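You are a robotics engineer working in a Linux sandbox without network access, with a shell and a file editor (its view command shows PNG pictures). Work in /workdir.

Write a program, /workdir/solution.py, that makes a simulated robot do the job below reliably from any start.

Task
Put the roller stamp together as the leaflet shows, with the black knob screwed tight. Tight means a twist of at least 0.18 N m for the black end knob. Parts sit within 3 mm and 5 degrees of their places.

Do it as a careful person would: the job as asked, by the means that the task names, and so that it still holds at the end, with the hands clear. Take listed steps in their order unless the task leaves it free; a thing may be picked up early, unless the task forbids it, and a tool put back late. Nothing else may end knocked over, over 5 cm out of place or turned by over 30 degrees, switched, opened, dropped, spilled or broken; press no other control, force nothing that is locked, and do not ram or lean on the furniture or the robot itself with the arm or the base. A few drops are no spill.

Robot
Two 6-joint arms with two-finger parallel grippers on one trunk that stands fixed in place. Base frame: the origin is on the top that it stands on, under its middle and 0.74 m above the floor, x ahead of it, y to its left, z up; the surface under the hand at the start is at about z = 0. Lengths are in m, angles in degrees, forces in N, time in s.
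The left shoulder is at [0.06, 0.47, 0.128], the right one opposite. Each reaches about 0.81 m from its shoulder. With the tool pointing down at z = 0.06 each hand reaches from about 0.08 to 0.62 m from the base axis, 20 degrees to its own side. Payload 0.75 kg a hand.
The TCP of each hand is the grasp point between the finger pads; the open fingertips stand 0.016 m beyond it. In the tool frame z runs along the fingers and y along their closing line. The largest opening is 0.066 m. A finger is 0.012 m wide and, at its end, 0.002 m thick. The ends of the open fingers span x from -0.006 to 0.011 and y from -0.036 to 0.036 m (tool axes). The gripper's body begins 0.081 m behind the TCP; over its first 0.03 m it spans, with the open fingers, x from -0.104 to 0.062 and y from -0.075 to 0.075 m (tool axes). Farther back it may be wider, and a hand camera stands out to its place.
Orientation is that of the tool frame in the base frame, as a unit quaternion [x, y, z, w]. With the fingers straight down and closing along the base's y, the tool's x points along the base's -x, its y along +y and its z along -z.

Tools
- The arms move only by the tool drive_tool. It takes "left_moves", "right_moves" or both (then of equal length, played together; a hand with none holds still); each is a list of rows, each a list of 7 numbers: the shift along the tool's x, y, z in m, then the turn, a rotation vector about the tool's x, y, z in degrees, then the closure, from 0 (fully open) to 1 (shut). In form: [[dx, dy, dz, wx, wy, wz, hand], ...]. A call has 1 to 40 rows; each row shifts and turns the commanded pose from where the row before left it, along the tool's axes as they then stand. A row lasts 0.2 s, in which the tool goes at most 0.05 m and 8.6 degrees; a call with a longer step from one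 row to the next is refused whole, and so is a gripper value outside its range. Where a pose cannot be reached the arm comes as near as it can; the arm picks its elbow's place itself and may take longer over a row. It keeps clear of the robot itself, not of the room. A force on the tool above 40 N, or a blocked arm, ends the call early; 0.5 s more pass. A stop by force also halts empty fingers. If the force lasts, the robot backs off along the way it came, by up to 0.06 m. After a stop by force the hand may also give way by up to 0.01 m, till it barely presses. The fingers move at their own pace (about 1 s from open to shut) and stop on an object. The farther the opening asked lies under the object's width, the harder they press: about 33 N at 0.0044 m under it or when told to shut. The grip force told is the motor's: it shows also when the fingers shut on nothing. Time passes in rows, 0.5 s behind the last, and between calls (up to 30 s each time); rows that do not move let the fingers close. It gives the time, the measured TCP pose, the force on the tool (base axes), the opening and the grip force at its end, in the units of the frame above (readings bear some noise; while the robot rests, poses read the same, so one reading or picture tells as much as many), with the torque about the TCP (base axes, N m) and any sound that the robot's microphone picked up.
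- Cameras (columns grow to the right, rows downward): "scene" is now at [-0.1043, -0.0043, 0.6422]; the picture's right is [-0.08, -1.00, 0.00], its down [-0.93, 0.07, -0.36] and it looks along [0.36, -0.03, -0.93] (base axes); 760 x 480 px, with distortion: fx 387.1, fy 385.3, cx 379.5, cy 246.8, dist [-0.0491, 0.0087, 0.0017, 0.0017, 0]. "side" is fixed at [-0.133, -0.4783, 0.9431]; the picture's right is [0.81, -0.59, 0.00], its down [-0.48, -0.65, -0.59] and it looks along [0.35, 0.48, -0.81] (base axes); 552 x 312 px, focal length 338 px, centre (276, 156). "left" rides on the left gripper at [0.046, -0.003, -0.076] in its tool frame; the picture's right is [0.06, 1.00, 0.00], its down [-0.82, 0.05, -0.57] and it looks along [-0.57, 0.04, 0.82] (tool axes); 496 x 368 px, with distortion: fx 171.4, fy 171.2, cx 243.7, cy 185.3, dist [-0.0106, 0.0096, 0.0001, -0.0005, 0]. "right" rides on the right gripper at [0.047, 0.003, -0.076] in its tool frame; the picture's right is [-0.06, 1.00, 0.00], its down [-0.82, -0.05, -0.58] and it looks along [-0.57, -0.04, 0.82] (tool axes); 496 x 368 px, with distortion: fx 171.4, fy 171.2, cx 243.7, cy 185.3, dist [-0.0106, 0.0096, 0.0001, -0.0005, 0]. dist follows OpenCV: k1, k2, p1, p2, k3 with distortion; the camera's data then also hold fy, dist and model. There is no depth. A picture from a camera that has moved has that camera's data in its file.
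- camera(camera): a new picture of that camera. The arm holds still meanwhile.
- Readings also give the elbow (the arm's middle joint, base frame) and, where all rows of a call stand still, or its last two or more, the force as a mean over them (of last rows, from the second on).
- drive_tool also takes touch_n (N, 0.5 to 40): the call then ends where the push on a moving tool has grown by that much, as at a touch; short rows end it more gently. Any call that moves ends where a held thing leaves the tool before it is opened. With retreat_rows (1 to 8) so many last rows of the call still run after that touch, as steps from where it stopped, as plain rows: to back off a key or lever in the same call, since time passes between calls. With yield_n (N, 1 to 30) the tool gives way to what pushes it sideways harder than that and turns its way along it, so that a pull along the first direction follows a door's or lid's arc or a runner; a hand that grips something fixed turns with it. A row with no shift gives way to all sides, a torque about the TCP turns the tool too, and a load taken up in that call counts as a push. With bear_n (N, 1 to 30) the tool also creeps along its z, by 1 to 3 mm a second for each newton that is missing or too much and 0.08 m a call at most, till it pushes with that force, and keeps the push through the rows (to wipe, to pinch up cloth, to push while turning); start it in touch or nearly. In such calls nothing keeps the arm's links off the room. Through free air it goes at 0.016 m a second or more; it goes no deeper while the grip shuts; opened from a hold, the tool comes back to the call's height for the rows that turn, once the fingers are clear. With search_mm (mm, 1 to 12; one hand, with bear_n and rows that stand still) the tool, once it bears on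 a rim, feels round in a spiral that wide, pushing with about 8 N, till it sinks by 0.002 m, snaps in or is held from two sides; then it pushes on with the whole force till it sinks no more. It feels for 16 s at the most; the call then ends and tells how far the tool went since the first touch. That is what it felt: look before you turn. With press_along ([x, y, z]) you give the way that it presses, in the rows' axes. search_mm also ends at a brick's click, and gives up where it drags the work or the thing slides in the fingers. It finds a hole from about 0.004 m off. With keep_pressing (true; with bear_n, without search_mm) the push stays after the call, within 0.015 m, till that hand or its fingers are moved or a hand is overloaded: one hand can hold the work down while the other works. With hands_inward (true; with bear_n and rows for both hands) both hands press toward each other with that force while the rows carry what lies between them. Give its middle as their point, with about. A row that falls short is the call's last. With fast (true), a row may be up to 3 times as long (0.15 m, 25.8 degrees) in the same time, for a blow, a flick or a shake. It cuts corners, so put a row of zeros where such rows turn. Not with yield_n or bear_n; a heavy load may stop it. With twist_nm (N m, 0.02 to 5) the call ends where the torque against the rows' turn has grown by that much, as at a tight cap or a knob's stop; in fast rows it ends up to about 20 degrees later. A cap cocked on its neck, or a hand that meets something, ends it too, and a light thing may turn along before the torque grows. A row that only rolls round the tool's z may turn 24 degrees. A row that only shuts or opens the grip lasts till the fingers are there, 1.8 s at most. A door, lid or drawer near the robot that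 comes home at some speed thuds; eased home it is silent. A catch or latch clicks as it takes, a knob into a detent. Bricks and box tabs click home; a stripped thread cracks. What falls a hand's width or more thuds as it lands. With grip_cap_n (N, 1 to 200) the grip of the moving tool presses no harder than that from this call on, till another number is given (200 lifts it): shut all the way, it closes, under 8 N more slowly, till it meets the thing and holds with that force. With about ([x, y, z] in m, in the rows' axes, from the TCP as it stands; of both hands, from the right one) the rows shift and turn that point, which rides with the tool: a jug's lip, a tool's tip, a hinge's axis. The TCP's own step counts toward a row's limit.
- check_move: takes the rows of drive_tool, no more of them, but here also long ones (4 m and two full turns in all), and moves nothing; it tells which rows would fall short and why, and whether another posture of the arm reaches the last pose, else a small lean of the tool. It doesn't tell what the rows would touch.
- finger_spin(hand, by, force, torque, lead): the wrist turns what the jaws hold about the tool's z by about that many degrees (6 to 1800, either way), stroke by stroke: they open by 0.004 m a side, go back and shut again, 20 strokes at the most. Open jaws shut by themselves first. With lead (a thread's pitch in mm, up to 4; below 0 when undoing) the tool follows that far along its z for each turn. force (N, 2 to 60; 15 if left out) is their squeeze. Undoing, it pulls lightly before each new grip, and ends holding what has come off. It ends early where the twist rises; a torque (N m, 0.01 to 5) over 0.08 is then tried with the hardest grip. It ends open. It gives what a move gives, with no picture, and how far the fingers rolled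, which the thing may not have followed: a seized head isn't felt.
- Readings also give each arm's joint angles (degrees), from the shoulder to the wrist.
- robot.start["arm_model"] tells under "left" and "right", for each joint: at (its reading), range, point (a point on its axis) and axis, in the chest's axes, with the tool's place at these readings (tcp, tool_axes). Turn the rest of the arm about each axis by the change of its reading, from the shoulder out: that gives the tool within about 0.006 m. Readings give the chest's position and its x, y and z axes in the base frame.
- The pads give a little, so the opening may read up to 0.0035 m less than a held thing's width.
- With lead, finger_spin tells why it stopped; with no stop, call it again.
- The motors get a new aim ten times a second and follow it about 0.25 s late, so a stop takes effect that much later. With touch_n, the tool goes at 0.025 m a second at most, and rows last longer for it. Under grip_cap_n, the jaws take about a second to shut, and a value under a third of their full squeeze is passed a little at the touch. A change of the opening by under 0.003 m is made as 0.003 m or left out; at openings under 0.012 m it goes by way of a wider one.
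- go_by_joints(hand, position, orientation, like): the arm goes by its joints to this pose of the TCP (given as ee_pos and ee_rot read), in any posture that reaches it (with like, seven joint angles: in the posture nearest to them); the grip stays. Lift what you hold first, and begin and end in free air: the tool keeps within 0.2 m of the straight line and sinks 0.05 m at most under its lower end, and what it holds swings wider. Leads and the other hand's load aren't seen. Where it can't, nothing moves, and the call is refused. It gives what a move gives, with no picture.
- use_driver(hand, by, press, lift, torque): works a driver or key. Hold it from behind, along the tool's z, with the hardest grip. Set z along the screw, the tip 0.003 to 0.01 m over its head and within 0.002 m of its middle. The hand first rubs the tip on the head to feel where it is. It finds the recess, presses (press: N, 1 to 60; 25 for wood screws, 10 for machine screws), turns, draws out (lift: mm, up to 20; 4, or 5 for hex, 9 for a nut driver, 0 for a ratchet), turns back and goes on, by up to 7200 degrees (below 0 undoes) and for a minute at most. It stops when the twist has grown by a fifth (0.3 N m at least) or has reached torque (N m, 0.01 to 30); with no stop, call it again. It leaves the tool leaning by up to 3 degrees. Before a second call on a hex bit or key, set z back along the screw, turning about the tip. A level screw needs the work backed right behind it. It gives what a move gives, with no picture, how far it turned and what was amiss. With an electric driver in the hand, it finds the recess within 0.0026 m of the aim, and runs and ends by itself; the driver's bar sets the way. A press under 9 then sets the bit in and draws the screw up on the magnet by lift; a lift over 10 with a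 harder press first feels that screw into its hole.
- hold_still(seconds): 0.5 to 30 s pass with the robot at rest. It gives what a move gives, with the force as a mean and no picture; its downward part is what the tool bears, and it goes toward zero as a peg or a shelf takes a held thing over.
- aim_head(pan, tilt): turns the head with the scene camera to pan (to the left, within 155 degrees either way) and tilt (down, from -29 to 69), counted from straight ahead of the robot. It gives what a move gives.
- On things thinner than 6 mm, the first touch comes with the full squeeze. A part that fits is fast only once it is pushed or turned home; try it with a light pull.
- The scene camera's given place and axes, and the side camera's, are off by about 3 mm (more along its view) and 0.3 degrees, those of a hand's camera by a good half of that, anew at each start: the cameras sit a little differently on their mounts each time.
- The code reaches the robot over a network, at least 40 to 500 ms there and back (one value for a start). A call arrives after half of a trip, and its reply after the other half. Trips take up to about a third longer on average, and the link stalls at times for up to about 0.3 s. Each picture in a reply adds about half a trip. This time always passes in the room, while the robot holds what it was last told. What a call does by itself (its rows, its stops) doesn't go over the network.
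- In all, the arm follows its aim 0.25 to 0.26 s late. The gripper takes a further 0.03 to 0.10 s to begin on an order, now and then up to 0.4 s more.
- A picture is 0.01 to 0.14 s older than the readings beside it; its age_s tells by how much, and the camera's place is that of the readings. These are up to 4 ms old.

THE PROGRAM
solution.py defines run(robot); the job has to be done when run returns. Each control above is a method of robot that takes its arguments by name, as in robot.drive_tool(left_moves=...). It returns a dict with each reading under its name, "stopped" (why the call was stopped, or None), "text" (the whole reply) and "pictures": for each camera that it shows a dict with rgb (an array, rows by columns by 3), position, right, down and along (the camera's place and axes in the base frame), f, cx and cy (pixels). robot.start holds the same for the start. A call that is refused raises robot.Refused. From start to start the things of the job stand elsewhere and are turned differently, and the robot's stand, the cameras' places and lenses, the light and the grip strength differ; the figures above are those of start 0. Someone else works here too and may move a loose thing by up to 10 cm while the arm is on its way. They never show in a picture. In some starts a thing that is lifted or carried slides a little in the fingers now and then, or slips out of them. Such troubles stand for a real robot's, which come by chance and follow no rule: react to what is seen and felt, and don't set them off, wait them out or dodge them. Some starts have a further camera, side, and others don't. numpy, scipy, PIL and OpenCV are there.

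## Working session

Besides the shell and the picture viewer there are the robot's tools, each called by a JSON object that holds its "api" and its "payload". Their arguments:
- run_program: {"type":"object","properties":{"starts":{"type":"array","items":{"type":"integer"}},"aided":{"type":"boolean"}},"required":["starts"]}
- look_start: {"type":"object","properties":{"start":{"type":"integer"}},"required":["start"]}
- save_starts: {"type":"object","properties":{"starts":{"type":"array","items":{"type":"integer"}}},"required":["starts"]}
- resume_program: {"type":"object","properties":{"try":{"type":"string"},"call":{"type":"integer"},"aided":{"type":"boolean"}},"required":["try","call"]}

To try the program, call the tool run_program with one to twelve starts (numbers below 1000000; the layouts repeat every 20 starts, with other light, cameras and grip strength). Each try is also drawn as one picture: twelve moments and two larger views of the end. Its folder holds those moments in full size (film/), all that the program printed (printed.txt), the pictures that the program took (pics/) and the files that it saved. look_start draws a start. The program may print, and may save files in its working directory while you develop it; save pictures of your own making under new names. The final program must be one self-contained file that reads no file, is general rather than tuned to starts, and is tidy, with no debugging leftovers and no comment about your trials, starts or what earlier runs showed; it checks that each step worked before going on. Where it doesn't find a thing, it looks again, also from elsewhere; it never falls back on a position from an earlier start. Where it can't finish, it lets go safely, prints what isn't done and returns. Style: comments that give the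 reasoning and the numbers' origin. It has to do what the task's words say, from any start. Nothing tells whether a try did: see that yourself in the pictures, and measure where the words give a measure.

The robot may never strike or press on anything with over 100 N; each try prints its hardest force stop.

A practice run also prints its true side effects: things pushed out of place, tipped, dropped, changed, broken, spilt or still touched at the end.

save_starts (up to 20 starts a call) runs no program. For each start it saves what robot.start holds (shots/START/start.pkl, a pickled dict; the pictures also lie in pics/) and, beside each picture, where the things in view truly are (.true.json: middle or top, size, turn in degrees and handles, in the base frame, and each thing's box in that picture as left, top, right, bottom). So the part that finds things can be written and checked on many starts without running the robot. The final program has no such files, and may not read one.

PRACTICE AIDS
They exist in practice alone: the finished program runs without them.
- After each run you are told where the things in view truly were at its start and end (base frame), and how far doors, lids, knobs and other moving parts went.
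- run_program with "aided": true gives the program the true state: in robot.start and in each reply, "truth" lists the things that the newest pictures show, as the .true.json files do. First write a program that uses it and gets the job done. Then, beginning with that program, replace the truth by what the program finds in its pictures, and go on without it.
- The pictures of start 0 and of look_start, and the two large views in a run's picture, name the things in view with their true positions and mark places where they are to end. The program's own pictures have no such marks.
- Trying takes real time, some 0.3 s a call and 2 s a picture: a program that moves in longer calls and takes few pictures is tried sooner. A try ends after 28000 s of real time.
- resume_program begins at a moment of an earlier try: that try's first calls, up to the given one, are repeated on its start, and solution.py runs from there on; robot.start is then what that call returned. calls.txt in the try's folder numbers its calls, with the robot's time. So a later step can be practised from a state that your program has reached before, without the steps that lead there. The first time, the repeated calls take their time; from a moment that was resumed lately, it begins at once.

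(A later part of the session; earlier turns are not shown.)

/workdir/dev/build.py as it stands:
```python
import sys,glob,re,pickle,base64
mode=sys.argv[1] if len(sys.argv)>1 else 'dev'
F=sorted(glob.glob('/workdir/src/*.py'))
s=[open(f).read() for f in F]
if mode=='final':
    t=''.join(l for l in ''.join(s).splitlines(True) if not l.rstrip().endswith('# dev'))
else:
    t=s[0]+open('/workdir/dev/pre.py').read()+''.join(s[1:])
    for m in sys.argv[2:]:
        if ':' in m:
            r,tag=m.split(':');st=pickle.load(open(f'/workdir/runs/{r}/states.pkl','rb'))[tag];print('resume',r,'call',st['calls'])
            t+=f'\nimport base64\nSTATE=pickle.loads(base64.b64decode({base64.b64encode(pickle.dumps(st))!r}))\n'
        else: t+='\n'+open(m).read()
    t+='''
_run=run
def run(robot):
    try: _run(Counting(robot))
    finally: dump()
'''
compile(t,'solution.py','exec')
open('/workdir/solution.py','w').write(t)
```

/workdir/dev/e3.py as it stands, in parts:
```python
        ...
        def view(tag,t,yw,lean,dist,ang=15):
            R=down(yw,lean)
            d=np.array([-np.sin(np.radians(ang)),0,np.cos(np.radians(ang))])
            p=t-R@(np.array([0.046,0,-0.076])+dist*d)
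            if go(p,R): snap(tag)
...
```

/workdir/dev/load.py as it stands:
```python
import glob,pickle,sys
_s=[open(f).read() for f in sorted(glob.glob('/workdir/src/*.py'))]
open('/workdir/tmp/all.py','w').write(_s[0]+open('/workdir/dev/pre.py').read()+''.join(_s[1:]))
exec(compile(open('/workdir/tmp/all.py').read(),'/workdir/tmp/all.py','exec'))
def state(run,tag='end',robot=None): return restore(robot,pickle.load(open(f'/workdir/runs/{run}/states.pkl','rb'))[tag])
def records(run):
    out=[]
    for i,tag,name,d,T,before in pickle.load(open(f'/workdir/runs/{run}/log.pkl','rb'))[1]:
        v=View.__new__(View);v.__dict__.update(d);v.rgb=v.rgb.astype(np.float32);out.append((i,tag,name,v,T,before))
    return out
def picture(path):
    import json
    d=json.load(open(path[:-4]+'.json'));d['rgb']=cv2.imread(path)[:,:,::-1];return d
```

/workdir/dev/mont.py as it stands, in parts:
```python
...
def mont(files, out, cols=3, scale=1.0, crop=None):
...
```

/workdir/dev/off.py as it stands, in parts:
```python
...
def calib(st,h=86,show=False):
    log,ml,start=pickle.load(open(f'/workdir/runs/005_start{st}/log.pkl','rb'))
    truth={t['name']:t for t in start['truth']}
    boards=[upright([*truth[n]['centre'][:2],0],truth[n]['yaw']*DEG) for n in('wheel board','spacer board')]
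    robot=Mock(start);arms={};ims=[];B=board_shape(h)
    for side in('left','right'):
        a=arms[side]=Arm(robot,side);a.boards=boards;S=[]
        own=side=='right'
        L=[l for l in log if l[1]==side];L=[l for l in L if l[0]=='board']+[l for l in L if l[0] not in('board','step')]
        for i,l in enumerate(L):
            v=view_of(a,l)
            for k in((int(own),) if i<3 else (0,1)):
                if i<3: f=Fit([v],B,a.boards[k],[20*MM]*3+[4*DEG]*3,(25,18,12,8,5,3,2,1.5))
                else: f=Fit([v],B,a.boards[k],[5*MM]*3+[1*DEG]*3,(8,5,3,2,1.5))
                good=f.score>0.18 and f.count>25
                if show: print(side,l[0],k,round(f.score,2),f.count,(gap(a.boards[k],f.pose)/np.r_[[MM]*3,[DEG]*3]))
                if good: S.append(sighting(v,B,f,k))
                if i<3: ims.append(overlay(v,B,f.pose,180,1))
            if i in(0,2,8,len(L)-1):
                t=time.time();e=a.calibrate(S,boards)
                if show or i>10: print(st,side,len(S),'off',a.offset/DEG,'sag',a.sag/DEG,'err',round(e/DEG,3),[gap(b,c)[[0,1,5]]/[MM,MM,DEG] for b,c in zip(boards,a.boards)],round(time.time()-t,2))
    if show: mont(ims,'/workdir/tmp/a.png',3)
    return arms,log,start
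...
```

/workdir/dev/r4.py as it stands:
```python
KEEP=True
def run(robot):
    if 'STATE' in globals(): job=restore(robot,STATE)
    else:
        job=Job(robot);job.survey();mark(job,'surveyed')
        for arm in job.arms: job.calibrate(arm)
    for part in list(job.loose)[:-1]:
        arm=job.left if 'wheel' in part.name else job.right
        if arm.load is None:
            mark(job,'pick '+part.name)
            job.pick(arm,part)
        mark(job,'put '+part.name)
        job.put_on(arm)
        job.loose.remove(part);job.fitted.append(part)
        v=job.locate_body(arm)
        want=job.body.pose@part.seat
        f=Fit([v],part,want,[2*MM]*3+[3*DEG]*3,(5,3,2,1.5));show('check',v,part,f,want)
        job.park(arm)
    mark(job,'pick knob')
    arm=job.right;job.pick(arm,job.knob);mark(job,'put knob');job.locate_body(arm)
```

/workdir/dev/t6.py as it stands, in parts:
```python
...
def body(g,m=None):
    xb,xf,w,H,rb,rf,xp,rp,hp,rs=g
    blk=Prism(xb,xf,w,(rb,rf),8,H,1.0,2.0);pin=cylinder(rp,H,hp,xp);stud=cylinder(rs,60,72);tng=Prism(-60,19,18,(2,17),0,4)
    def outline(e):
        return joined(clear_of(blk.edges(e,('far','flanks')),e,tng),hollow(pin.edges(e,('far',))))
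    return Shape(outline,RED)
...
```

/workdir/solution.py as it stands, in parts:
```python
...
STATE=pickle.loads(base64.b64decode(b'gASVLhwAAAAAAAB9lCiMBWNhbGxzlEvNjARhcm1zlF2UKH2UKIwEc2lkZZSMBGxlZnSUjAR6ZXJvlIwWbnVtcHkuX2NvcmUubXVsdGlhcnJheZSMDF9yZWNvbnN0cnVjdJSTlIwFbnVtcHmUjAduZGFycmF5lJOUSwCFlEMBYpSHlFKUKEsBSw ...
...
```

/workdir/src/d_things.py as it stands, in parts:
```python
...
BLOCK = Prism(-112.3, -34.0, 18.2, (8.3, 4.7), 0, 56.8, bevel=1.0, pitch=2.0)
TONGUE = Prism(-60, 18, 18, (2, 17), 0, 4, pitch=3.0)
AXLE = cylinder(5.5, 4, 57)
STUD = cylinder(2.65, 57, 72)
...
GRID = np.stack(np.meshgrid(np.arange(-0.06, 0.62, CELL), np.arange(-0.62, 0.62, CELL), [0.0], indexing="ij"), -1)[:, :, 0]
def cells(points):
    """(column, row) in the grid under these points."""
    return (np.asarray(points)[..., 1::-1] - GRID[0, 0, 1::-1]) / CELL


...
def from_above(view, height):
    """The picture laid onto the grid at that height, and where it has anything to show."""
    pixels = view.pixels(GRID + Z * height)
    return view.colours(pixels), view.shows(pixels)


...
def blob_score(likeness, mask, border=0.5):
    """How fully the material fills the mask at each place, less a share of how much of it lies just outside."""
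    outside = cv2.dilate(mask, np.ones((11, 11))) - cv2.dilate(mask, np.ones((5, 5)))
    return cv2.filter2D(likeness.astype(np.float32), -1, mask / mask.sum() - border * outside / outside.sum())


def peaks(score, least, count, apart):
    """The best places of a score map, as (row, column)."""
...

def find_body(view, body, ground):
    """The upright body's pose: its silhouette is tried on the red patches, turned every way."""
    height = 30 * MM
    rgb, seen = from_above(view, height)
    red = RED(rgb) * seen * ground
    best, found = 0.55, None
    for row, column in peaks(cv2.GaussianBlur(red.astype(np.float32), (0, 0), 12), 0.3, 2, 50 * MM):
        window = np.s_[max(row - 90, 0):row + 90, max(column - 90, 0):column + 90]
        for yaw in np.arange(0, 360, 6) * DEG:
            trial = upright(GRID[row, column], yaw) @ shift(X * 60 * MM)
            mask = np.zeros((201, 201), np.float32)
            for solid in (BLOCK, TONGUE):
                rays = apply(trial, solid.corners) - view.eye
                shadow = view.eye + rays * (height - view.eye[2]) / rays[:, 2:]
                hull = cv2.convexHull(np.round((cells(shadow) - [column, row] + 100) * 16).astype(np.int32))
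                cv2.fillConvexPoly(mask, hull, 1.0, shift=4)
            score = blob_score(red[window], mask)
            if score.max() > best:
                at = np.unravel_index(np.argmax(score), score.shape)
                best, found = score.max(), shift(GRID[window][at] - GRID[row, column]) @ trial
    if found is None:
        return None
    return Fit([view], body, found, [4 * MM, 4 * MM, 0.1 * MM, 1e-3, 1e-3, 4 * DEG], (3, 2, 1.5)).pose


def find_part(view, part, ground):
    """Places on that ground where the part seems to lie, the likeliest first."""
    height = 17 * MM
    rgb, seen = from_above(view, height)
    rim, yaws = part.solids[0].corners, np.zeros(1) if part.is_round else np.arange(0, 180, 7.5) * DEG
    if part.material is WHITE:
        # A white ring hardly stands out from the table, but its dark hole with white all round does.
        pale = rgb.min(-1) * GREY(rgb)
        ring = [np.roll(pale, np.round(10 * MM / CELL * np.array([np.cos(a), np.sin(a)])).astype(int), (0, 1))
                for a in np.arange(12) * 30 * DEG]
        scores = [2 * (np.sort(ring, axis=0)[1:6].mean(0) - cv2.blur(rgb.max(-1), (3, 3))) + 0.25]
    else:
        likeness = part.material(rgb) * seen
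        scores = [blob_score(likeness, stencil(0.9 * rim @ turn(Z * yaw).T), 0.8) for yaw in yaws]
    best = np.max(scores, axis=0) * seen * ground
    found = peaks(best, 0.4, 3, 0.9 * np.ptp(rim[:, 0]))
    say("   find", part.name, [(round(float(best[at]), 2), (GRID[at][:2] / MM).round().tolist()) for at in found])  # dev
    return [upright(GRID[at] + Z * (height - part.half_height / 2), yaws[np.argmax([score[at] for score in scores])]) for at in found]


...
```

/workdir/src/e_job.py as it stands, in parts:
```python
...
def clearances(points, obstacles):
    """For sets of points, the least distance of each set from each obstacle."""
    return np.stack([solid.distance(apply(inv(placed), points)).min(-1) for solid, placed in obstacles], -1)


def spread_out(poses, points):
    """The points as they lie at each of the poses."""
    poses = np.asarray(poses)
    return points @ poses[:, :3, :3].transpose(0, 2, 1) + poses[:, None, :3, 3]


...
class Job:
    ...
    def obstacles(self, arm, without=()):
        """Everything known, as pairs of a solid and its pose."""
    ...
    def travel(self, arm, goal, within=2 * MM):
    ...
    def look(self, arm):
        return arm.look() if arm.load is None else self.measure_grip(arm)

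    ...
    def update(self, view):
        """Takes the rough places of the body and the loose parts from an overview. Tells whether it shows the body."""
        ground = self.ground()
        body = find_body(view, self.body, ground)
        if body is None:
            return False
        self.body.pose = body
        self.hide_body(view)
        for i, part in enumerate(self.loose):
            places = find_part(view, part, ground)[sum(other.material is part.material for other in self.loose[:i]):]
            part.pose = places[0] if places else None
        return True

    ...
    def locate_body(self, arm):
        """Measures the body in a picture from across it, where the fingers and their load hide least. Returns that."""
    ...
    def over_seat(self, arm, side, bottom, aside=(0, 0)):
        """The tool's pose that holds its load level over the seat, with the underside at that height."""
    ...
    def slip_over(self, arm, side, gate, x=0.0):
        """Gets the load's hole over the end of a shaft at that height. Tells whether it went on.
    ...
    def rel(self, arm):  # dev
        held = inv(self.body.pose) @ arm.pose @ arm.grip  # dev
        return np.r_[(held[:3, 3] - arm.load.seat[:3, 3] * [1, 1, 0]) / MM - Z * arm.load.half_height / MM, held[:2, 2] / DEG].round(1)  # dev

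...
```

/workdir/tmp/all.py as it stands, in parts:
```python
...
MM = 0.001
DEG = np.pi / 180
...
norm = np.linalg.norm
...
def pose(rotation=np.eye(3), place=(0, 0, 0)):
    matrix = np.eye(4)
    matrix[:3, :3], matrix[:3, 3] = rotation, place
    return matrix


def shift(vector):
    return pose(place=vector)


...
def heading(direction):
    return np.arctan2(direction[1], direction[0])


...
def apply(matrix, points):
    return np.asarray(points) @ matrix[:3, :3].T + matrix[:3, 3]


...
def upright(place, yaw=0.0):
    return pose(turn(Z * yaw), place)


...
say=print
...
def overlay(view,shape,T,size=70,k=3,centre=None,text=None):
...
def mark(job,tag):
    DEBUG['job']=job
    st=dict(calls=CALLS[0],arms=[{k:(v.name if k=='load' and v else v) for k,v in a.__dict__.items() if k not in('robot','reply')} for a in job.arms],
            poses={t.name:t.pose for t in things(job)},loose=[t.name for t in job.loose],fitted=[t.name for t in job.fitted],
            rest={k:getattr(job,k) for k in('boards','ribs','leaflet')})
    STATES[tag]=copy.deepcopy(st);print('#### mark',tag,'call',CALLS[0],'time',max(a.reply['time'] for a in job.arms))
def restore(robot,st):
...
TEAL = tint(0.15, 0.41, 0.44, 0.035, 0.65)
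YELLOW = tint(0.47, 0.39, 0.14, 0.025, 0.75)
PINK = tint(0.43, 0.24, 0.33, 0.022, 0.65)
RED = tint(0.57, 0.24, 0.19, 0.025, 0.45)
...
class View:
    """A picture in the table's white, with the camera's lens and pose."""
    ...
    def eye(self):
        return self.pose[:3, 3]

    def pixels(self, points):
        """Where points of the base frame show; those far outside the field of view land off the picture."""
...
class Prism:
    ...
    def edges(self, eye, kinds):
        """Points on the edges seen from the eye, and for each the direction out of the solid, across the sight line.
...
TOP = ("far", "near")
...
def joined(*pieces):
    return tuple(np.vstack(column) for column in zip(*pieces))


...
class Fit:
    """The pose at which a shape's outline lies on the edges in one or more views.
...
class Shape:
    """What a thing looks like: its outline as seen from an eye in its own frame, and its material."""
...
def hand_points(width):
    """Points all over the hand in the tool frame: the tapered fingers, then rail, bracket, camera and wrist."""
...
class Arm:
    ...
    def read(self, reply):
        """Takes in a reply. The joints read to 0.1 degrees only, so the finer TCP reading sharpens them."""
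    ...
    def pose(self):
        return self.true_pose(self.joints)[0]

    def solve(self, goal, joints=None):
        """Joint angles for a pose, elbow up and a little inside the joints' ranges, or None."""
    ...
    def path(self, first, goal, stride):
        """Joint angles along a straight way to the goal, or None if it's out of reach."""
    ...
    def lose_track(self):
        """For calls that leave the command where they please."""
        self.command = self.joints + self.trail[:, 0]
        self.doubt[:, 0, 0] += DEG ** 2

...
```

```bash
cd /workdir; python - <<'E'
p='src/d_things.py';s=open(p).read()
a=s.index('def find_body(');b=s.index('def find_part(')
s=s[:a]+'''def find_body(view, body, fitted, ground):
    """The upright body's pose: its silhouette is tried on the red patches, turned every way.

    Once wheels hide the tongue, it is their colours that tell the front from the back.
    """
    height = 30 * MM
    rgb, seen = from_above(view, height)
    red, wheels = RED(rgb) * seen * ground, np.max([material(rgb) for material in (TEAL, YELLOW, PINK)], axis=0) * seen
    pieces = [(BLOCK.corners, 1.0), (TONGUE.corners, 1.0)]
    pieces += [(apply(part.seat, part.corners), 1.0 if part.material is RED else 2.0) for part in fitted]
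    best, found = 0.55, None
    for row, column in peaks(cv2.GaussianBlur(red.astype(np.float32), (0, 0), 12), 0.3, 2, 50 * MM):
        window = np.s_[max(row - 90, 0):row + 90, max(column - 90, 0):column + 90]
        for yaw in np.arange(0, 360, 6) * DEG:
            trial = upright(GRID[row, column], yaw) @ shift(X * 60 * MM)
            mask = np.zeros((201, 201), np.float32)
            for corners, label in sorted(pieces, key=lambda piece: -norm(apply(trial, piece[0].mean(0)) - view.eye)):
                rays = apply(trial, corners) - view.eye
                shadow = view.eye + rays * (height - view.eye[2]) / rays[:, 2:]
                hull = cv2.convexHull(np.round((cells(shadow) - [column, row] + 100) * 16).astype(np.int32))
                cv2.fillConvexPoly(mask, hull, label, shift=4)
            score = blob_score(red[window], np.float32(mask == 1))
            if (mask == 2).any():
                score += 0.4 * blob_score(wheels[window], np.float32(mask == 2), 0)
            if score.max() > best:
                at = np.unravel_index(np.argmax(score), score.shape)
                best, found = score.max(), shift(GRID[window][at] - GRID[row, column]) @ trial
    say("   find body", round(float(best), 2), None if found is None else (found[:2, 3] / MM, heading(found[:3, 0]) / DEG))  # dev
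    if found is None:
        return None
    return Fit([view], body, found, [4 * MM, 4 * MM, 0.1 * MM, 1e-3, 1e-3, 4 * DEG], (3, 2, 1.5)).pose


'''+s[b:]
open(p,'w').write(s)
p='src/e_job.py';s=open(p).read()
s=s.replace("find_body(view, self.body, ground)","find_body(view, self.body, self.fitted, ground)")
open(p,'w').write(s)
E
python - <<'E'
exec(open('/workdir/dev/load.py').read())
job=state('014_start1')
for n in('284','310','315'):
    t=time.time();job.update(View(picture(f'/workdir/runs/014_start1/pics/{n}_scene.png')));print(job.body.pose[:3,3]/MM,heading(job.body.pose[:3,0])/DEG,time.time()-t)
E
python dev/build.py dev dev/r4.py "014_start1:pick pink wheel"; tail -2 runs/014_start1/calls.txt; head -3 runs/014_start1/calls.txt
```

```text
   find body 1.03 (array([153.96,  28.73]), np.float64(-144.00000000000003))
   find pink wheel [(0.92, [269.0, 214.0])]
   find side plate [(0.94, [204.0, -215.0])]
   find knob [(0.83, [188.0, -334.0])]
[155.85  27.59   0.  ] -141.1953153300717 1.3960986137390137
   find body 1.02 (array([153.96,  28.73]), np.float64(-144.00000000000003))
   find pink wheel []
   find side plate [(0.93, [204.0, -215.0])]
   find knob [(0.83, [188.0, -334.0])]
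[155.96  27.49   0.  ] -141.08913937686063 1.346252679824829
   find body 1.02 (array([153.96,  28.73]), np.float64(-144.00000000000003))
   find pink wheel []
   find side plate [(0.93, [204.0, -215.0])]
   find knob [(0.83, [188.0, -334.0])]
[155.9   27.54   0.  ] -141.1375035980949 1.362177848815918
resume 014_start1 call 237
276 468.4 s drive_tool
277 468.8 s camera
1 1.1 s drive_tool
2 2.8 s drive_tool
3 4.2 s aim_head
```

View /workdir/runs/014_start1/pics/284_scene.png

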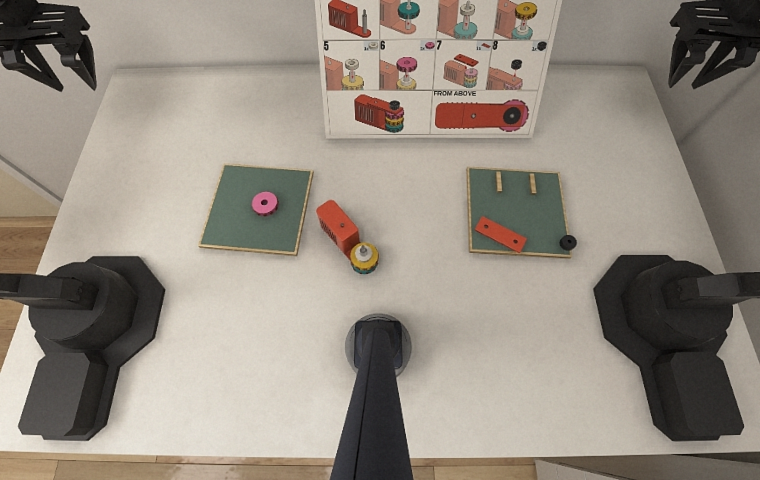

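{"api": "resume_program", "payload": {"try": "014_start1", "call": 237, "aided": true}}

```text
start 1: the program ran to its end; ended at 608 s after 144 calls; force stops 0; side effects: rs nut is still touched; picture: runs/015_start1/film.png
truly, at the start (base frame, m): roller stamp body middle [0.187, 0.054, 0.036], turned -142.0 degrees; teal dot wheel middle [0.203, 0.326, 0.014], turned -66.0 degrees; white spacer middle [0.274, -0.16, 0.01], turned 66.0 degrees; yellow star wheel middle [0.337, 0.296, 0.015], turned 105.0 degrees; white spacer middle [0.297, -0.254, 0.013], turned -113.0 degrees; pink heart wheel middle [0.217, 0.189, 0.015], turned -140.0 degrees; side plate middle [0.201, -0.217, 0.012], turned 59.0 degrees; black end knob middle [0.181, -0.332, 0.017], turned -66.0 degrees; spacer board middle [0.254, -0.256, 0.009], turned -94.0 degrees; roller stamp leaflet middle [0.519, -0.103, 0.133], turned -90.0 degrees; wheel board middle [0.262, 0.225, 0.005], turned -95.0 degrees
truly, at the end (base frame, m): roller stamp body middle [0.188, 0.051, 0.036], turned -140.0 degrees; teal dot wheel middle [0.151, 0.021, 0.01], turned -104.0 degrees; yellow star wheel middle [0.152, 0.02, 0.03], turned 5.0 degrees; pink heart wheel middle [0.152, 0.02, 0.05], turned -15.0 degrees; side plate middle [0.173, 0.038, 0.059], turned 41.0 degrees; black end knob middle [0.236, 0.042, 0.112], turned -104.0 degrees; wheel board middle [0.262, 0.225, 0.005], turned -95.0 degrees; roller stamp leaflet middle [0.519, -0.103, 0.133], turned -90.0 degrees; spacer board middle [0.254, -0.256, 0.009], turned -94.0 degrees
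-0.01  0.07] | [0.6  0.55 0.55 0.2  0.2  0.25]
   peck 0 gate 63.7 aside [0. 0.] from [-0.5  0.4 66.6  0.   0.1] to [-0.1 -0.3 60.1  0.6  0.2] [0.5, 1.7, 2.4]
  [37] held  score 0.36 n 175 at [ 2.13 -0.07 15.31] tilt 165.8 | moved [-0.85 -0.08  0.83  0.38  0.42  0.11]
   seen [-0.9 -0.1 59.2  0.2 -0.1] 59.313983525776486
   down [-0.   0.3 55.7 -0.1 -0.2] [1.0, 6.3, 6.4]
  [38] body body score 0.54 n 71 at [154.93  20.52   0.13] tilt 0.0 | err [ 2.94 -0.27  0.13] true tilt 0 yaw err 0.1 | moved [-1.28 -1.47 -0.21  0.03  0.03 -0.38] | [0.88 0.65 0.92 0.2  0.2  0.56]
  [39] body body score 0.53 n 62 at [155.12  20.31   0.12] tilt 0.0 | err [ 3.13 -0.48  0.12] true tilt 0 yaw err 0.3 | moved [ 0.19 -0.21 -0.01 -0.    0.    0.16] | [1.2  1.07 0.91 0.2  0.2  0.88]
  [40] check side plate score 0.42 n 138 at [177.18  37.56  58.27] tilt 1.6 | err [ 4.18 -0.44 -0.73] true tilt 0 yaw err 0.0 | moved [ 0.23 -1.21 -1.36  1.17 -1.11  0.77]
#### mark pick knob call 355 time 573.6
   find knob [(0.76, [186.0, -331.0])]
  [41] first knob score 0.30 n 86 at [ 182.94 -330.54   16.97] tilt 2.9 | err [ 1.94  1.46 -0.03] true tilt 0
  [42] second knob score 0.32 n 172 at [ 182.45 -330.53   18.12] tilt 4.0 | err [1.45 1.47 1.12] true tilt 0
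   grip: cost 0.20 tilt 4 open 0.0388 in hand 0
  [43] approach knob score 0.34 n 258 at [ 182.36 -330.34   18.25] tilt 3.5 | err [1.36 1.66 1.25] true tilt 0 | moved [-0.09  0.19  0.13 -0.45  1.19 -1.01] | 0.39
  [44] approach knob score 0.36 n 258 at [ 181.95 -330.38   18.17] tilt 3.0 | err [0.95 1.62 1.17] true tilt 0 | moved [-0.41 -0.04 -0.08 -1.    1.29 -0.26] | 0.38
  [45] approach knob score 0.37 n 258 at [ 181.79 -330.78   18.98] tilt 1.7 | err [0.79 1.22 1.98] true tilt 0 | moved [-0.16 -0.4   0.81 -2.25 -0.04 -0.39] | 0.34
   closed: width 24.8 force 24.2
  [46] held  score 0.27 n 86 at [ 0.94 -0.06 12.8 ] tilt 178.8 | moved [ 0.94 -0.06  1.1  -0.18  1.22  0.01]
#### mark put knob call 377 time 599.4
  [47] held  score 0.42 n 86 at [ 0.22 -0.09 13.89] tilt 179.2 | moved [-0.72 -0.03  1.09 -0.5  -0.88 -0.01]
  [48] body body score 0.47 n 80 at [156.06  19.56   0.1 ] tilt 0.0 | err [ 4.07 -1.23  0.1 ] true tilt 0 yaw err 0.7 | moved [ 0.94 -0.75 -0.02 -0.02 -0.01  0.4 ] | [0.57 0.66 0.84 0.2  0.2  0.52]
  [49] body body score 0.48 n 88 at [156.54  19.     0.08] tilt 0.0 | err [ 4.55 -1.78  0.08] true tilt 0 yaw err 1.2 | moved [ 0.48 -0.56 -0.02  0.    0.    0.48] | [0.33 0.42 0.84 0.2  0.2  0.25]
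#### mark end call 381 time 606.9
```

```bash
cd /workdir; cut -c1-210 runs/015_start1/printed.txt | sed -n 14,66p
```

```text
  [4] approach pink wheel score 0.65 n 360 at [264.82 212.96  15.69] tilt 0.3 | err [1.82 3.96 0.69] true tilt 0 | moved [-0.19  0.07 -0.03 -0.04 -0.24  0.  ] | 0.6
  [5] approach pink wheel score 0.61 n 360 at [264.94 213.18  15.63] tilt 0.4 | err [1.94 4.18 0.63] true tilt 0 | moved [ 0.12  0.22 -0.06  0.18 -0.13  0.  ] | 0.58
   closed: width 43.5 force 23.6
  [6] held  score 0.45 n 120 at [ 5.39  0.08 10.94] tilt 179.8 | moved [ 2.39  0.08 -1.36  0.05 -0.21  0.  ]
#### mark put pink wheel call 268 time 443.3
  [7] held  score 0.43 n 120 at [ 5.65  0.1  10.85] tilt 179.7 | moved [ 0.26  0.02 -0.09  0.23  0.16  0.  ]
  [8] body body score 0.56 n 112 at [154.34  27.3    0.17] tilt 0.0 | err [1.86 2.88 0.17] true tilt 0 yaw err 0.4 | moved [-1.57 -0.23  0.17  0.01 -0.03  0.56] | [0.34 0.39 0.61 0.19 0.19 0.3 ]
  [9] body body score 0.56 n 112 at [154.38  27.25   0.2 ] tilt 0.0 | err [1.9  2.82 0.2 ] true tilt 0 yaw err 0.5 | moved [ 0.04 -0.06  0.03  0.   -0.    0.05] | [0.33 0.38 0.61 0.19 0.19 0.29]
  [10] held  score 0.38 n 120 at [ 5.56  0.14 10.93] tilt 179.5 | moved [-0.09  0.04  0.07 -0.49  0.51  0.  ]
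  [11] body body score 0.39 n 38 at [154.32  26.81   0.08] tilt 0.0 | err [1.84 2.39 0.08] true tilt 0 yaw err 0.4 | moved [-0.06 -0.43 -0.12  0.03  0.01 -0.11] | [0.37 0.34 0.86 0.19 0.19 0.27]
   peck 0 gate 72.0 aside [0. 0.] from [ 0.  -0.2 74.  -0.1  0.1] to [-0.6  0.2 68.6 -0.1 -0.3] [-0.6, -0.2, 2.9]
  [12] held  score 0.42 n 120 at [ 5.54  0.14 10.81] tilt 178.9 | moved [-0.03  0.   -0.12  0.23  0.61 -0.  ]
   seen [ 0.2  0.2 68.8  0.5  0.2] 68.77563966437484
  [13] held  score 0.47 n 120 at [ 5.56  0.13 10.77] tilt 178.9 | moved [ 0.02 -0.01 -0.04 -0.2   0.03  0.  ]
  [14] body body score 0.40 n 37 at [154.11  26.77  -0.12] tilt 0.0 | err [ 1.64  2.34 -0.12] true tilt 0 yaw err 0.3 | moved [-0.2  -0.05 -0.19 -0.04 -0.01 -0.04] | [0.35 0.31 0.75 0.19 0.19 0.27]
   peck 0 gate 57.0 aside [0. 0.] from [ 0.3 -0.2 61.  -0.2 -0.1] to [-0.6  1.1 52.9 -0.1 -0.1] [-0.9, -1.2, 2.9]
  [15] held  score 0.48 n 120 at [ 5.52  0.14 10.9 ] tilt 179.0 | moved [-0.04  0.    0.13 -0.1  -0.12  0.  ]
   seen [ 0.1  1.3 52.6 -0.1 -0.3] 52.569325941722525
   down [-0.6  1.4 44.6 -0.2 -0.2] [0.2, 0.1, 3.6]
  [16] body body score 0.55 n 106 at [154.78  26.85   0.63] tilt 0.1 | err [1.79 4.06 0.63] true tilt 0 yaw err -0.3 | moved [ 0.67  0.08  0.74  0.04 -0.01  0.32] | [0.42 0.41 0.62 0.18 0.19 0.31]
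  [17] body body score 0.55 n 106 at [154.79  26.84   0.62] tilt 0.1 | err [1.79 4.05 0.62] true tilt 0 yaw err -0.3 | moved [ 0.01 -0.01 -0.   -0.   -0.    0.01] | [0.41 0.4  0.61 0.18 0.19 0.31]
  [18] check pink wheel score 0.53 n 89 at [155.27  26.25  50.36] tilt 0.4 | err [3.27 3.25 0.36] true tilt 0 | moved [ 0.51 -0.55 -0.26  0.11 -0.34 -0.  ]
#### mark pick side plate call 292 time 481.9
   find side plate [(0.98, [203.0, -217.0])]
  [19] first side plate score 0.61 n 195 at [ 203.33 -216.27   11.52] tilt 0.9 | err [ 2.33  0.73 -0.48] true tilt 0 yaw err -0.3
  [20] second side plate score 0.57 n 310 at [ 203.05 -216.21   11.52] tilt 0.4 | err [ 2.05  0.79 -0.48] true tilt 0 yaw err -0.3
   grip: cost 0.77 tilt 0 open 0.044800000000000006 in hand 0
  [21] approach side plate score 0.57 n 505 at [ 203.24 -215.88   11.8 ] tilt 0.4 | err [ 2.24  1.12 -0.2 ] true tilt 0 yaw err -0.3 | moved [ 0.19  0.32  0.28 -0.41 -0.21  0.01] | 0.57
  [22] approach side plate score 0.54 n 505 at [ 202.87 -215.84   11.39] tilt 0.6 | err [ 1.87  1.16 -0.61] true tilt 0 yaw err -0.3 | moved [-0.37  0.05 -0.41 -0.16 -0.12  0.04] | 0.53
  [23] approach side plate score 0.54 n 565 at [ 202.91 -215.54   11.54] tilt 0.3 | err [ 1.91  1.46 -0.46] true tilt 0 yaw err -0.3 | moved [ 0.04  0.3   0.15  0.28  0.26 -0.01] | 0.53
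   closed: width 31.1 force 23.8
  [24] held  score 0.48 n 175 at [ 3.28 -0.02 14.55] tilt 179.0 | moved [ 0.28 -0.02 -0.25  0.01  0.98  0.2 ]
#### mark put side plate call 309 time 512.4
  [25] held  score 0.51 n 175 at [ 2.79 -0.09 15.27] tilt 179.0 | moved [-0.49 -0.08  0.73 -0.69 -0.26 -0.13]
  [26] body body score 0.57 n 58 at [156.57  21.5   -0.07] tilt 0.0 | err [ 3.58 -1.29 -0.07] true tilt 0 yaw err 0.3 | moved [ 1.78 -5.34 -0.69 -0.04  0.04  0.62] | [0.33 0.4  0.76 0.2  0.2  0.27]
  [27] body body score 0.57 n 58 at [156.58  21.47  -0.05] tilt 0.0 | err [ 3.59 -1.32 -0.05] true tilt 0 yaw err 0.3 | moved [ 0.01 -0.03  0.03 -0.   -0.    0.02] | [0.32 0.4  0.76 0.2  0.2  0.26]
  [28] held  score 0.47 n 175 at [ 2.97  0.   14.76] tilt 178.6 | moved [ 0.17  0.1  -0.52 -0.48  0.1  -0.05]
  [29] body body score 0.25 n 21 at [156.42  21.55  -0.2 ] tilt 0.0 | err [ 3.42 -1.24 -0.2 ] true tilt 0 yaw err 0.4 | moved [-0.17  0.08 -0.15 -0.01  0.    0.05] | [0.63 0.63 0.66 0.2  0.2  0.29]
   peck 0 gate 72.0 aside [0. 0.] from [ 1.   0.5 75.  -0.2 -0. ] to [-0.3  0.3 70.4  0.3  0.1] [1.3, 4.4, 7.3]
   peck 1 gate 72.0 aside [-0.  0.] from [-0.1  0.  75.   0.   0.1] to [-0.4  0.  70.   0.2  0.2] [0.1, 2.9, 5.1]
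  [30] held  score 0.41 n 175 at [ 3.15  0.11 14.65] tilt 176.6 | moved [ 0.18  0.11 -0.1   0.34  2.51 -0.19]
   seen [-0.1  0.1 70.2 -2.3 -0.1] 71.38175561055013
  [31] held  score 0.48 n 175 at [ 3.02 -0.02 14.72] tilt 175.9 | moved [-0.12 -0.13  0.07 -0.06  0.7   0.24]
  [32] body body score 0.30 n 21 at [156.29  21.76   0.07] tilt 0.0 | err [ 3.29 -1.03  0.07] true tilt 0 yaw err 0.4 | moved [-0.13  0.21  0.27  0.   -0.01  0.07] | [0.59 0.58 0.64 0.2  0.2  0.26]
   peck 2 gate 72.0 aside [ 0.05 -0.6 ] from [ 0.2 -0.5 75.2 -0.1  0.1] to [-0.7  0.3 67.5  0.  -0. ] [2.4, 5.7, 7.3]
  [33] held  score 0.34 n 175 at [ 2.99 -0.03 14.69] tilt 168.0 | moved [-0.04 -0.01 -0.03 -0.96  7.88  0.14]
   seen [-0.7  0.6 67.3 -7.8  1. ] 71.2543815220895
   peck 3 gate 72.0 aside [0.37 0.48] from [ 0.1  0.6 76.3  0.1 -0.1] to [-0.1 -0.5 67.2  0.1  0.1] [1.2, 2.0, 2.9]
  [34] held  score 0.43 n 175 at [ 3.12  0.05 14.43] tilt 166.4 | moved [ 0.14  0.07 -0.26 -0.38  1.5   0.01]
   seen [-0.1 -0.3 67.3 -1.4  0.4] 68.01729230054904
  [35] held  score 0.38 n 175 at [ 2.98  0.02 14.48] tilt 166.2 | moved [-0.14 -0.03  0.05 -0.09  0.23  0.13]
  [36] body body score 0.42 n 26 at [156.21  21.99   0.34] tilt 0.0 | err [3.22 0.2  0.34] true tilt 0 yaw err 0.5 | moved [-0.07  0.23  0.26  0.01 -0.01  0.07] | [0.6  0.55 0.55 0.2  0.2  0.25]
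   peck 0 gate 63.7 aside [0. 0.] from [-0.5  0.4 66.6  0.   0.1] to [-0.1 -0.3 60.1  0.6  0.2] [0.5, 1.7, 2.4]
```

View /workdir/runs/015_start1/fits1.jpg

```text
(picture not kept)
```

```bash
cd /workdir; cat > dev/z1.py <<'E'
exec(open('/workdir/dev/load.py').read())
sys.path.insert(0,'dev');from mont import mont
R=records(sys.argv[1]);ims=[]
stud=Shape(lambda eye:joined(STUD.edges(eye,TOP+('flanks',)),AXLE.edges(eye,TOP)),RED)
for i,tag,name,v,T,before in R:
    if tag=='body' and i in map(int,sys.argv[2:]):
        c=v.pixels(apply(T,[0,0,0.068]))
        v.covered[:]=0
        im=overlay(v,stud,T,20,9,c,text=str(i));ims.append(im)
        ims.append(overlay(v,Shape(lambda e:(np.zeros((1,3)),None),RED),T,20,9,c))
mont(ims,'/workdir/tmp/a.png',4)
E
python dev/z1.py 015_start1 17 27 29 32 36 39 49 9
```

```text
(no output)
```

View /workdir/tmp/a.png

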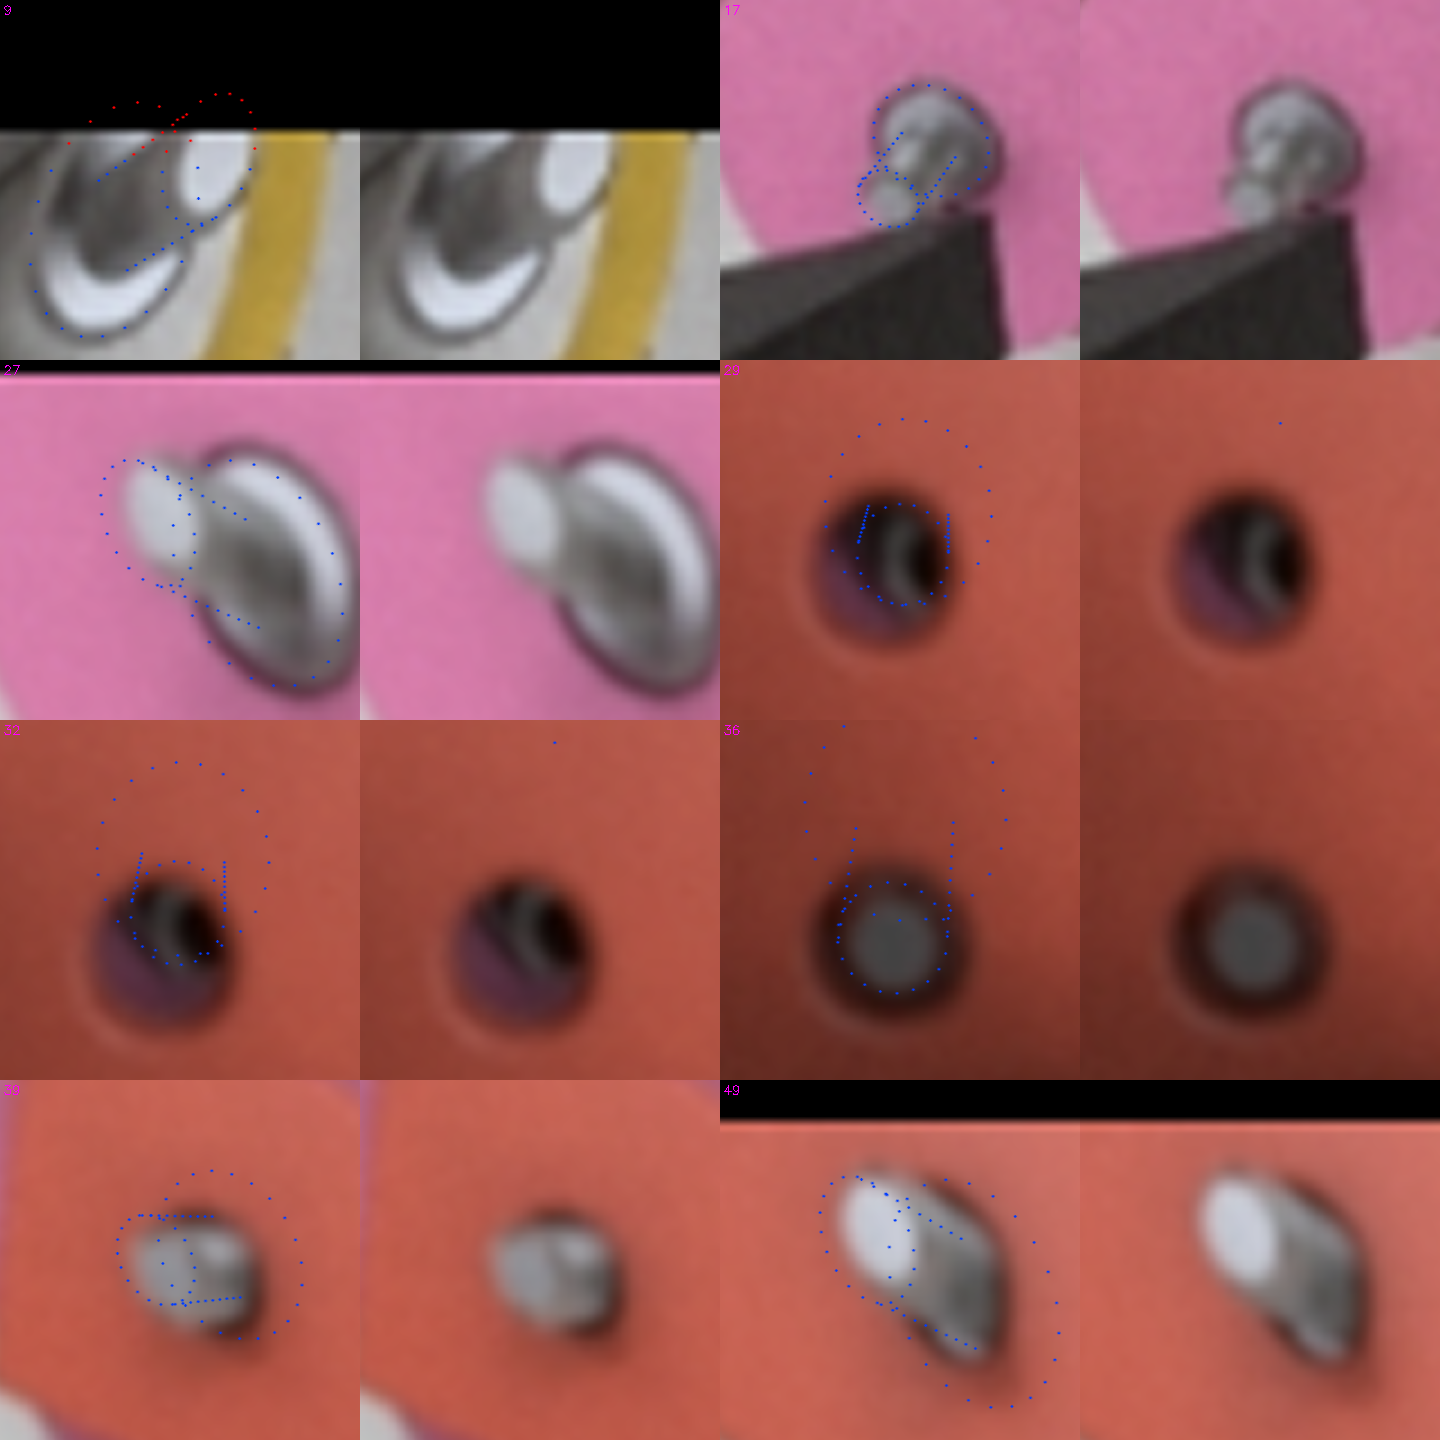

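```bash
cd /workdir; cat > dev/r5.py <<'E'
KEEP=True
def run(robot):
    job=restore(robot,STATE);arm=job.right
    job.locate_body(arm)
    for side in np.arange(0,360,30)*DEG:
        T=job.over_seat(arm,side,0.07);q=arm.solve(T)
        print(side/DEG,None if q is None else q/DEG,clearances(spread_out([T],hand_points(0.03)),job.obstacles(arm))[0,:5]/MM)
    side=60*DEG
    job.travel(arm,job.over_seat(arm,side,STUD.top+10*MM))
    print(job.slip_over(arm,side,STUD.top));mark(job,'on')
    def spin(**k):
        r=robot.finger_spin(hand='right',**k);arm.read(r);arm.lose_track();print(k);print(r['text']);print({k:v for k,v in r.items() if k not in('text','pictures','truth') and not k.startswith('left')})
        for t in r.get('truth',[]):
            if 'knob' in t['name'] or 'body' in t['name']: print(t)
        print('rel',job.rel(arm))
        v=arm.look();print(DEBUG['truth'].get('black end knob'),DEBUG['truth'].get('roller stamp body'))
    spin(by=40,lead=1.0)
    spin(by=100,lead=1.0)
    spin(by=360,lead=1.0)
E
python dev/build.py dev dev/r5.py "015_start1:put knob"
```

```text
resume 015_start1 call 377
```

{"api": "resume_program", "payload": {"try": "015_start1", "call": 377, "aided": true}}

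```text
start 1: the program ran to its end; ended at 628 s after 14 calls; force stops 0; side effects: none; picture: runs/016_start1/film.png
truly, at the start (base frame, m): roller stamp body middle [0.187, 0.054, 0.036], turned -142.0 degrees; teal dot wheel middle [0.203, 0.326, 0.014], turned -66.0 degrees; white spacer middle [0.274, -0.16, 0.01], turned 66.0 degrees; yellow star wheel middle [0.337, 0.296, 0.015], turned 105.0 degrees; white spacer middle [0.297, -0.254, 0.013], turned -113.0 degrees; pink heart wheel middle [0.217, 0.189, 0.015], turned -140.0 degrees; side plate middle [0.201, -0.217, 0.012], turned 59.0 degrees; black end knob middle [0.181, -0.332, 0.017], turned -66.0 degrees; spacer board middle [0.254, -0.256, 0.009], turned -94.0 degrees; roller stamp leaflet middle [0.519, -0.103, 0.133], turned -90.0 degrees; wheel board middle [0.262, 0.225, 0.005], turned -95.0 degrees
truly, at the end (base frame, m): roller stamp body middle [0.188, 0.051, 0.036], turned -140.0 degrees; teal dot wheel middle [0.151, 0.021, 0.01], turned -104.0 degrees; white spacer middle [0.152, 0.021, 0.04], turned -133.0 degrees; yellow star wheel middle [0.152, 0.02, 0.03], turned 5.0 degrees; pink heart wheel middle [0.152, 0.02, 0.05], turned -16.0 degrees; side plate middle [0.173, 0.038, 0.059], turned 40.0 degrees; black end knob middle [0.283, 0.025, 0.008], turned -114.0 degrees; wheel board middle [0.262, 0.225, 0.005], turned -95.0 degrees; spacer board middle [0.254, -0.256, 0.009], turned -94.0 degrees; roller stamp leaflet middle [0.519, -0.103, 0.133], turned -90.0 degrees
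[ 2.  -0.8 71.1 -0.7 -0.4]
[{'name': 'black end knob', 'centre': [0.283, 0.025, 0.008], 'size': [0.026, 0.025, 0.016], 'yaw': -114.0, 'tilt': 180, 'foot_top_z': [0.0, 0.016]}] [{'name': 'roller stamp body', 'centre': [0.188, 0.051, 0.036], 'size': [0.13, 0.038, 0.072], 'yaw': -140.0, 'tilt': 0, 'foot_top_z': [0.0, 0.072]}]
{'by': 360, 'lead': 1.0}
time: 627.2
left_ee_pos: [0.3618, 0.4589, 0.2275]
left_ee_rot: [-0.02, 0.998, -0.052, 0.011]
left_ft_force: [0.3, 0.3, 1.2]
left_mean force: [0.01, 0.0, 0.04]
left_torque: [-0.04, 0.02, 0.02]
left_gripper_width: 0.0537
left_gripper_force: 0.0
left_joint angles: [-1.9, -11.7, 0.0, 103.2, 6.0, 87.4, 0.2]
left_elbow: [0.057, 0.4699, 0.4339]
right_ee_pos: [0.1473, 0.0206, 0.0948]
right_ee_rot: [-0.52, 0.854, 0.011, -0.006]
right_ft_force: [-0.4, -0.2, 0.5]
right_mean force: [-0.17, 0.37, 0.99]
right_torque: [-0.06, -0.05, 0.02]
right_gripper_width: 0.0
right_gripper_force: 18.7
right_joint angles: [79.4, 30.4, 0.0, 71.6, 1.4, 77.5, 16.5]
right_elbow: [0.0971, -0.27, 0.3568]
chest position: [0.0, 0.0001, 0.1281]
chest axes: [[1.0, 0.0, 0.0], [0.0, 1.0, 0.0], [0.0, 0.0, 1.0]]
head pan, tilt: [0.0, 66.0]
fingers rolled: 0.0
strokes: 0
stopped: the jaws are shut, and hold nothing
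{'stopped': 'the jaws are shut, and hold nothing', 'time': 627.2, 'right_ee_pos': [0.1473, 0.0206, 0.0948], 'right_ee_rot': [-0.52, 0.854, 0.011, -0.006], 'right_ft_force': [-0.4, -0.2, 0.5], 'right_mean force': [-0.17, 0.37, 0.99], 'right_torque': [-0.06, -0.05, 0.02], 'right_gripper_width': 0.0, 'right_gripper_force': 18.7, 'right_joint angles': [79.4, 30.4, 0.0, 71.6, 1.4, 77.5, 16.5], 'right_elbow': [0.0971, -0.27, 0.3568], 'chest position': [0.0, 0.0001, 0.1281], 'chest axes': [[1.0, 0.0, 0.0], [0.0, 1.0, 0.0], [0.0, 0.0, 1.0]], 'head pan, tilt': [0.0, 66.0], 'fingers rolled': 0.0, 'strokes': 0}
{'name': 'roller stamp body', 'centre': [0.188, 0.051, 0.036], 'size': [0.13, 0.038, 0.072], 'yaw': -140.0, 'tilt': 0, 'foot_top_z': [0.0, 0.072]}
{'name': 'black end knob', 'centre': [0.283, 0.025, 0.008], 'size': [0.026, 0.025, 0.016], 'yaw': -114.0, 'tilt': 180, 'foot_top_z': [0.0, 0.016]}
rel [ 2.1 -0.7 70.8 -0.7 -0.4]
[{'name': 'black end knob', 'centre': [0.283, 0.025, 0.008], 'size': [0.026, 0.025, 0.016], 'yaw': -114.0, 'tilt': 180, 'foot_top_z': [0.0, 0.016]}] [{'name': 'roller stamp body', 'centre': [0.188, 0.051, 0.036], 'size': [0.13, 0.038, 0.072], 'yaw': -140.0, 'tilt': 0, 'foot_top_z': [0.0, 0.072]}]
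#### mark end call 391 time 627.2
```

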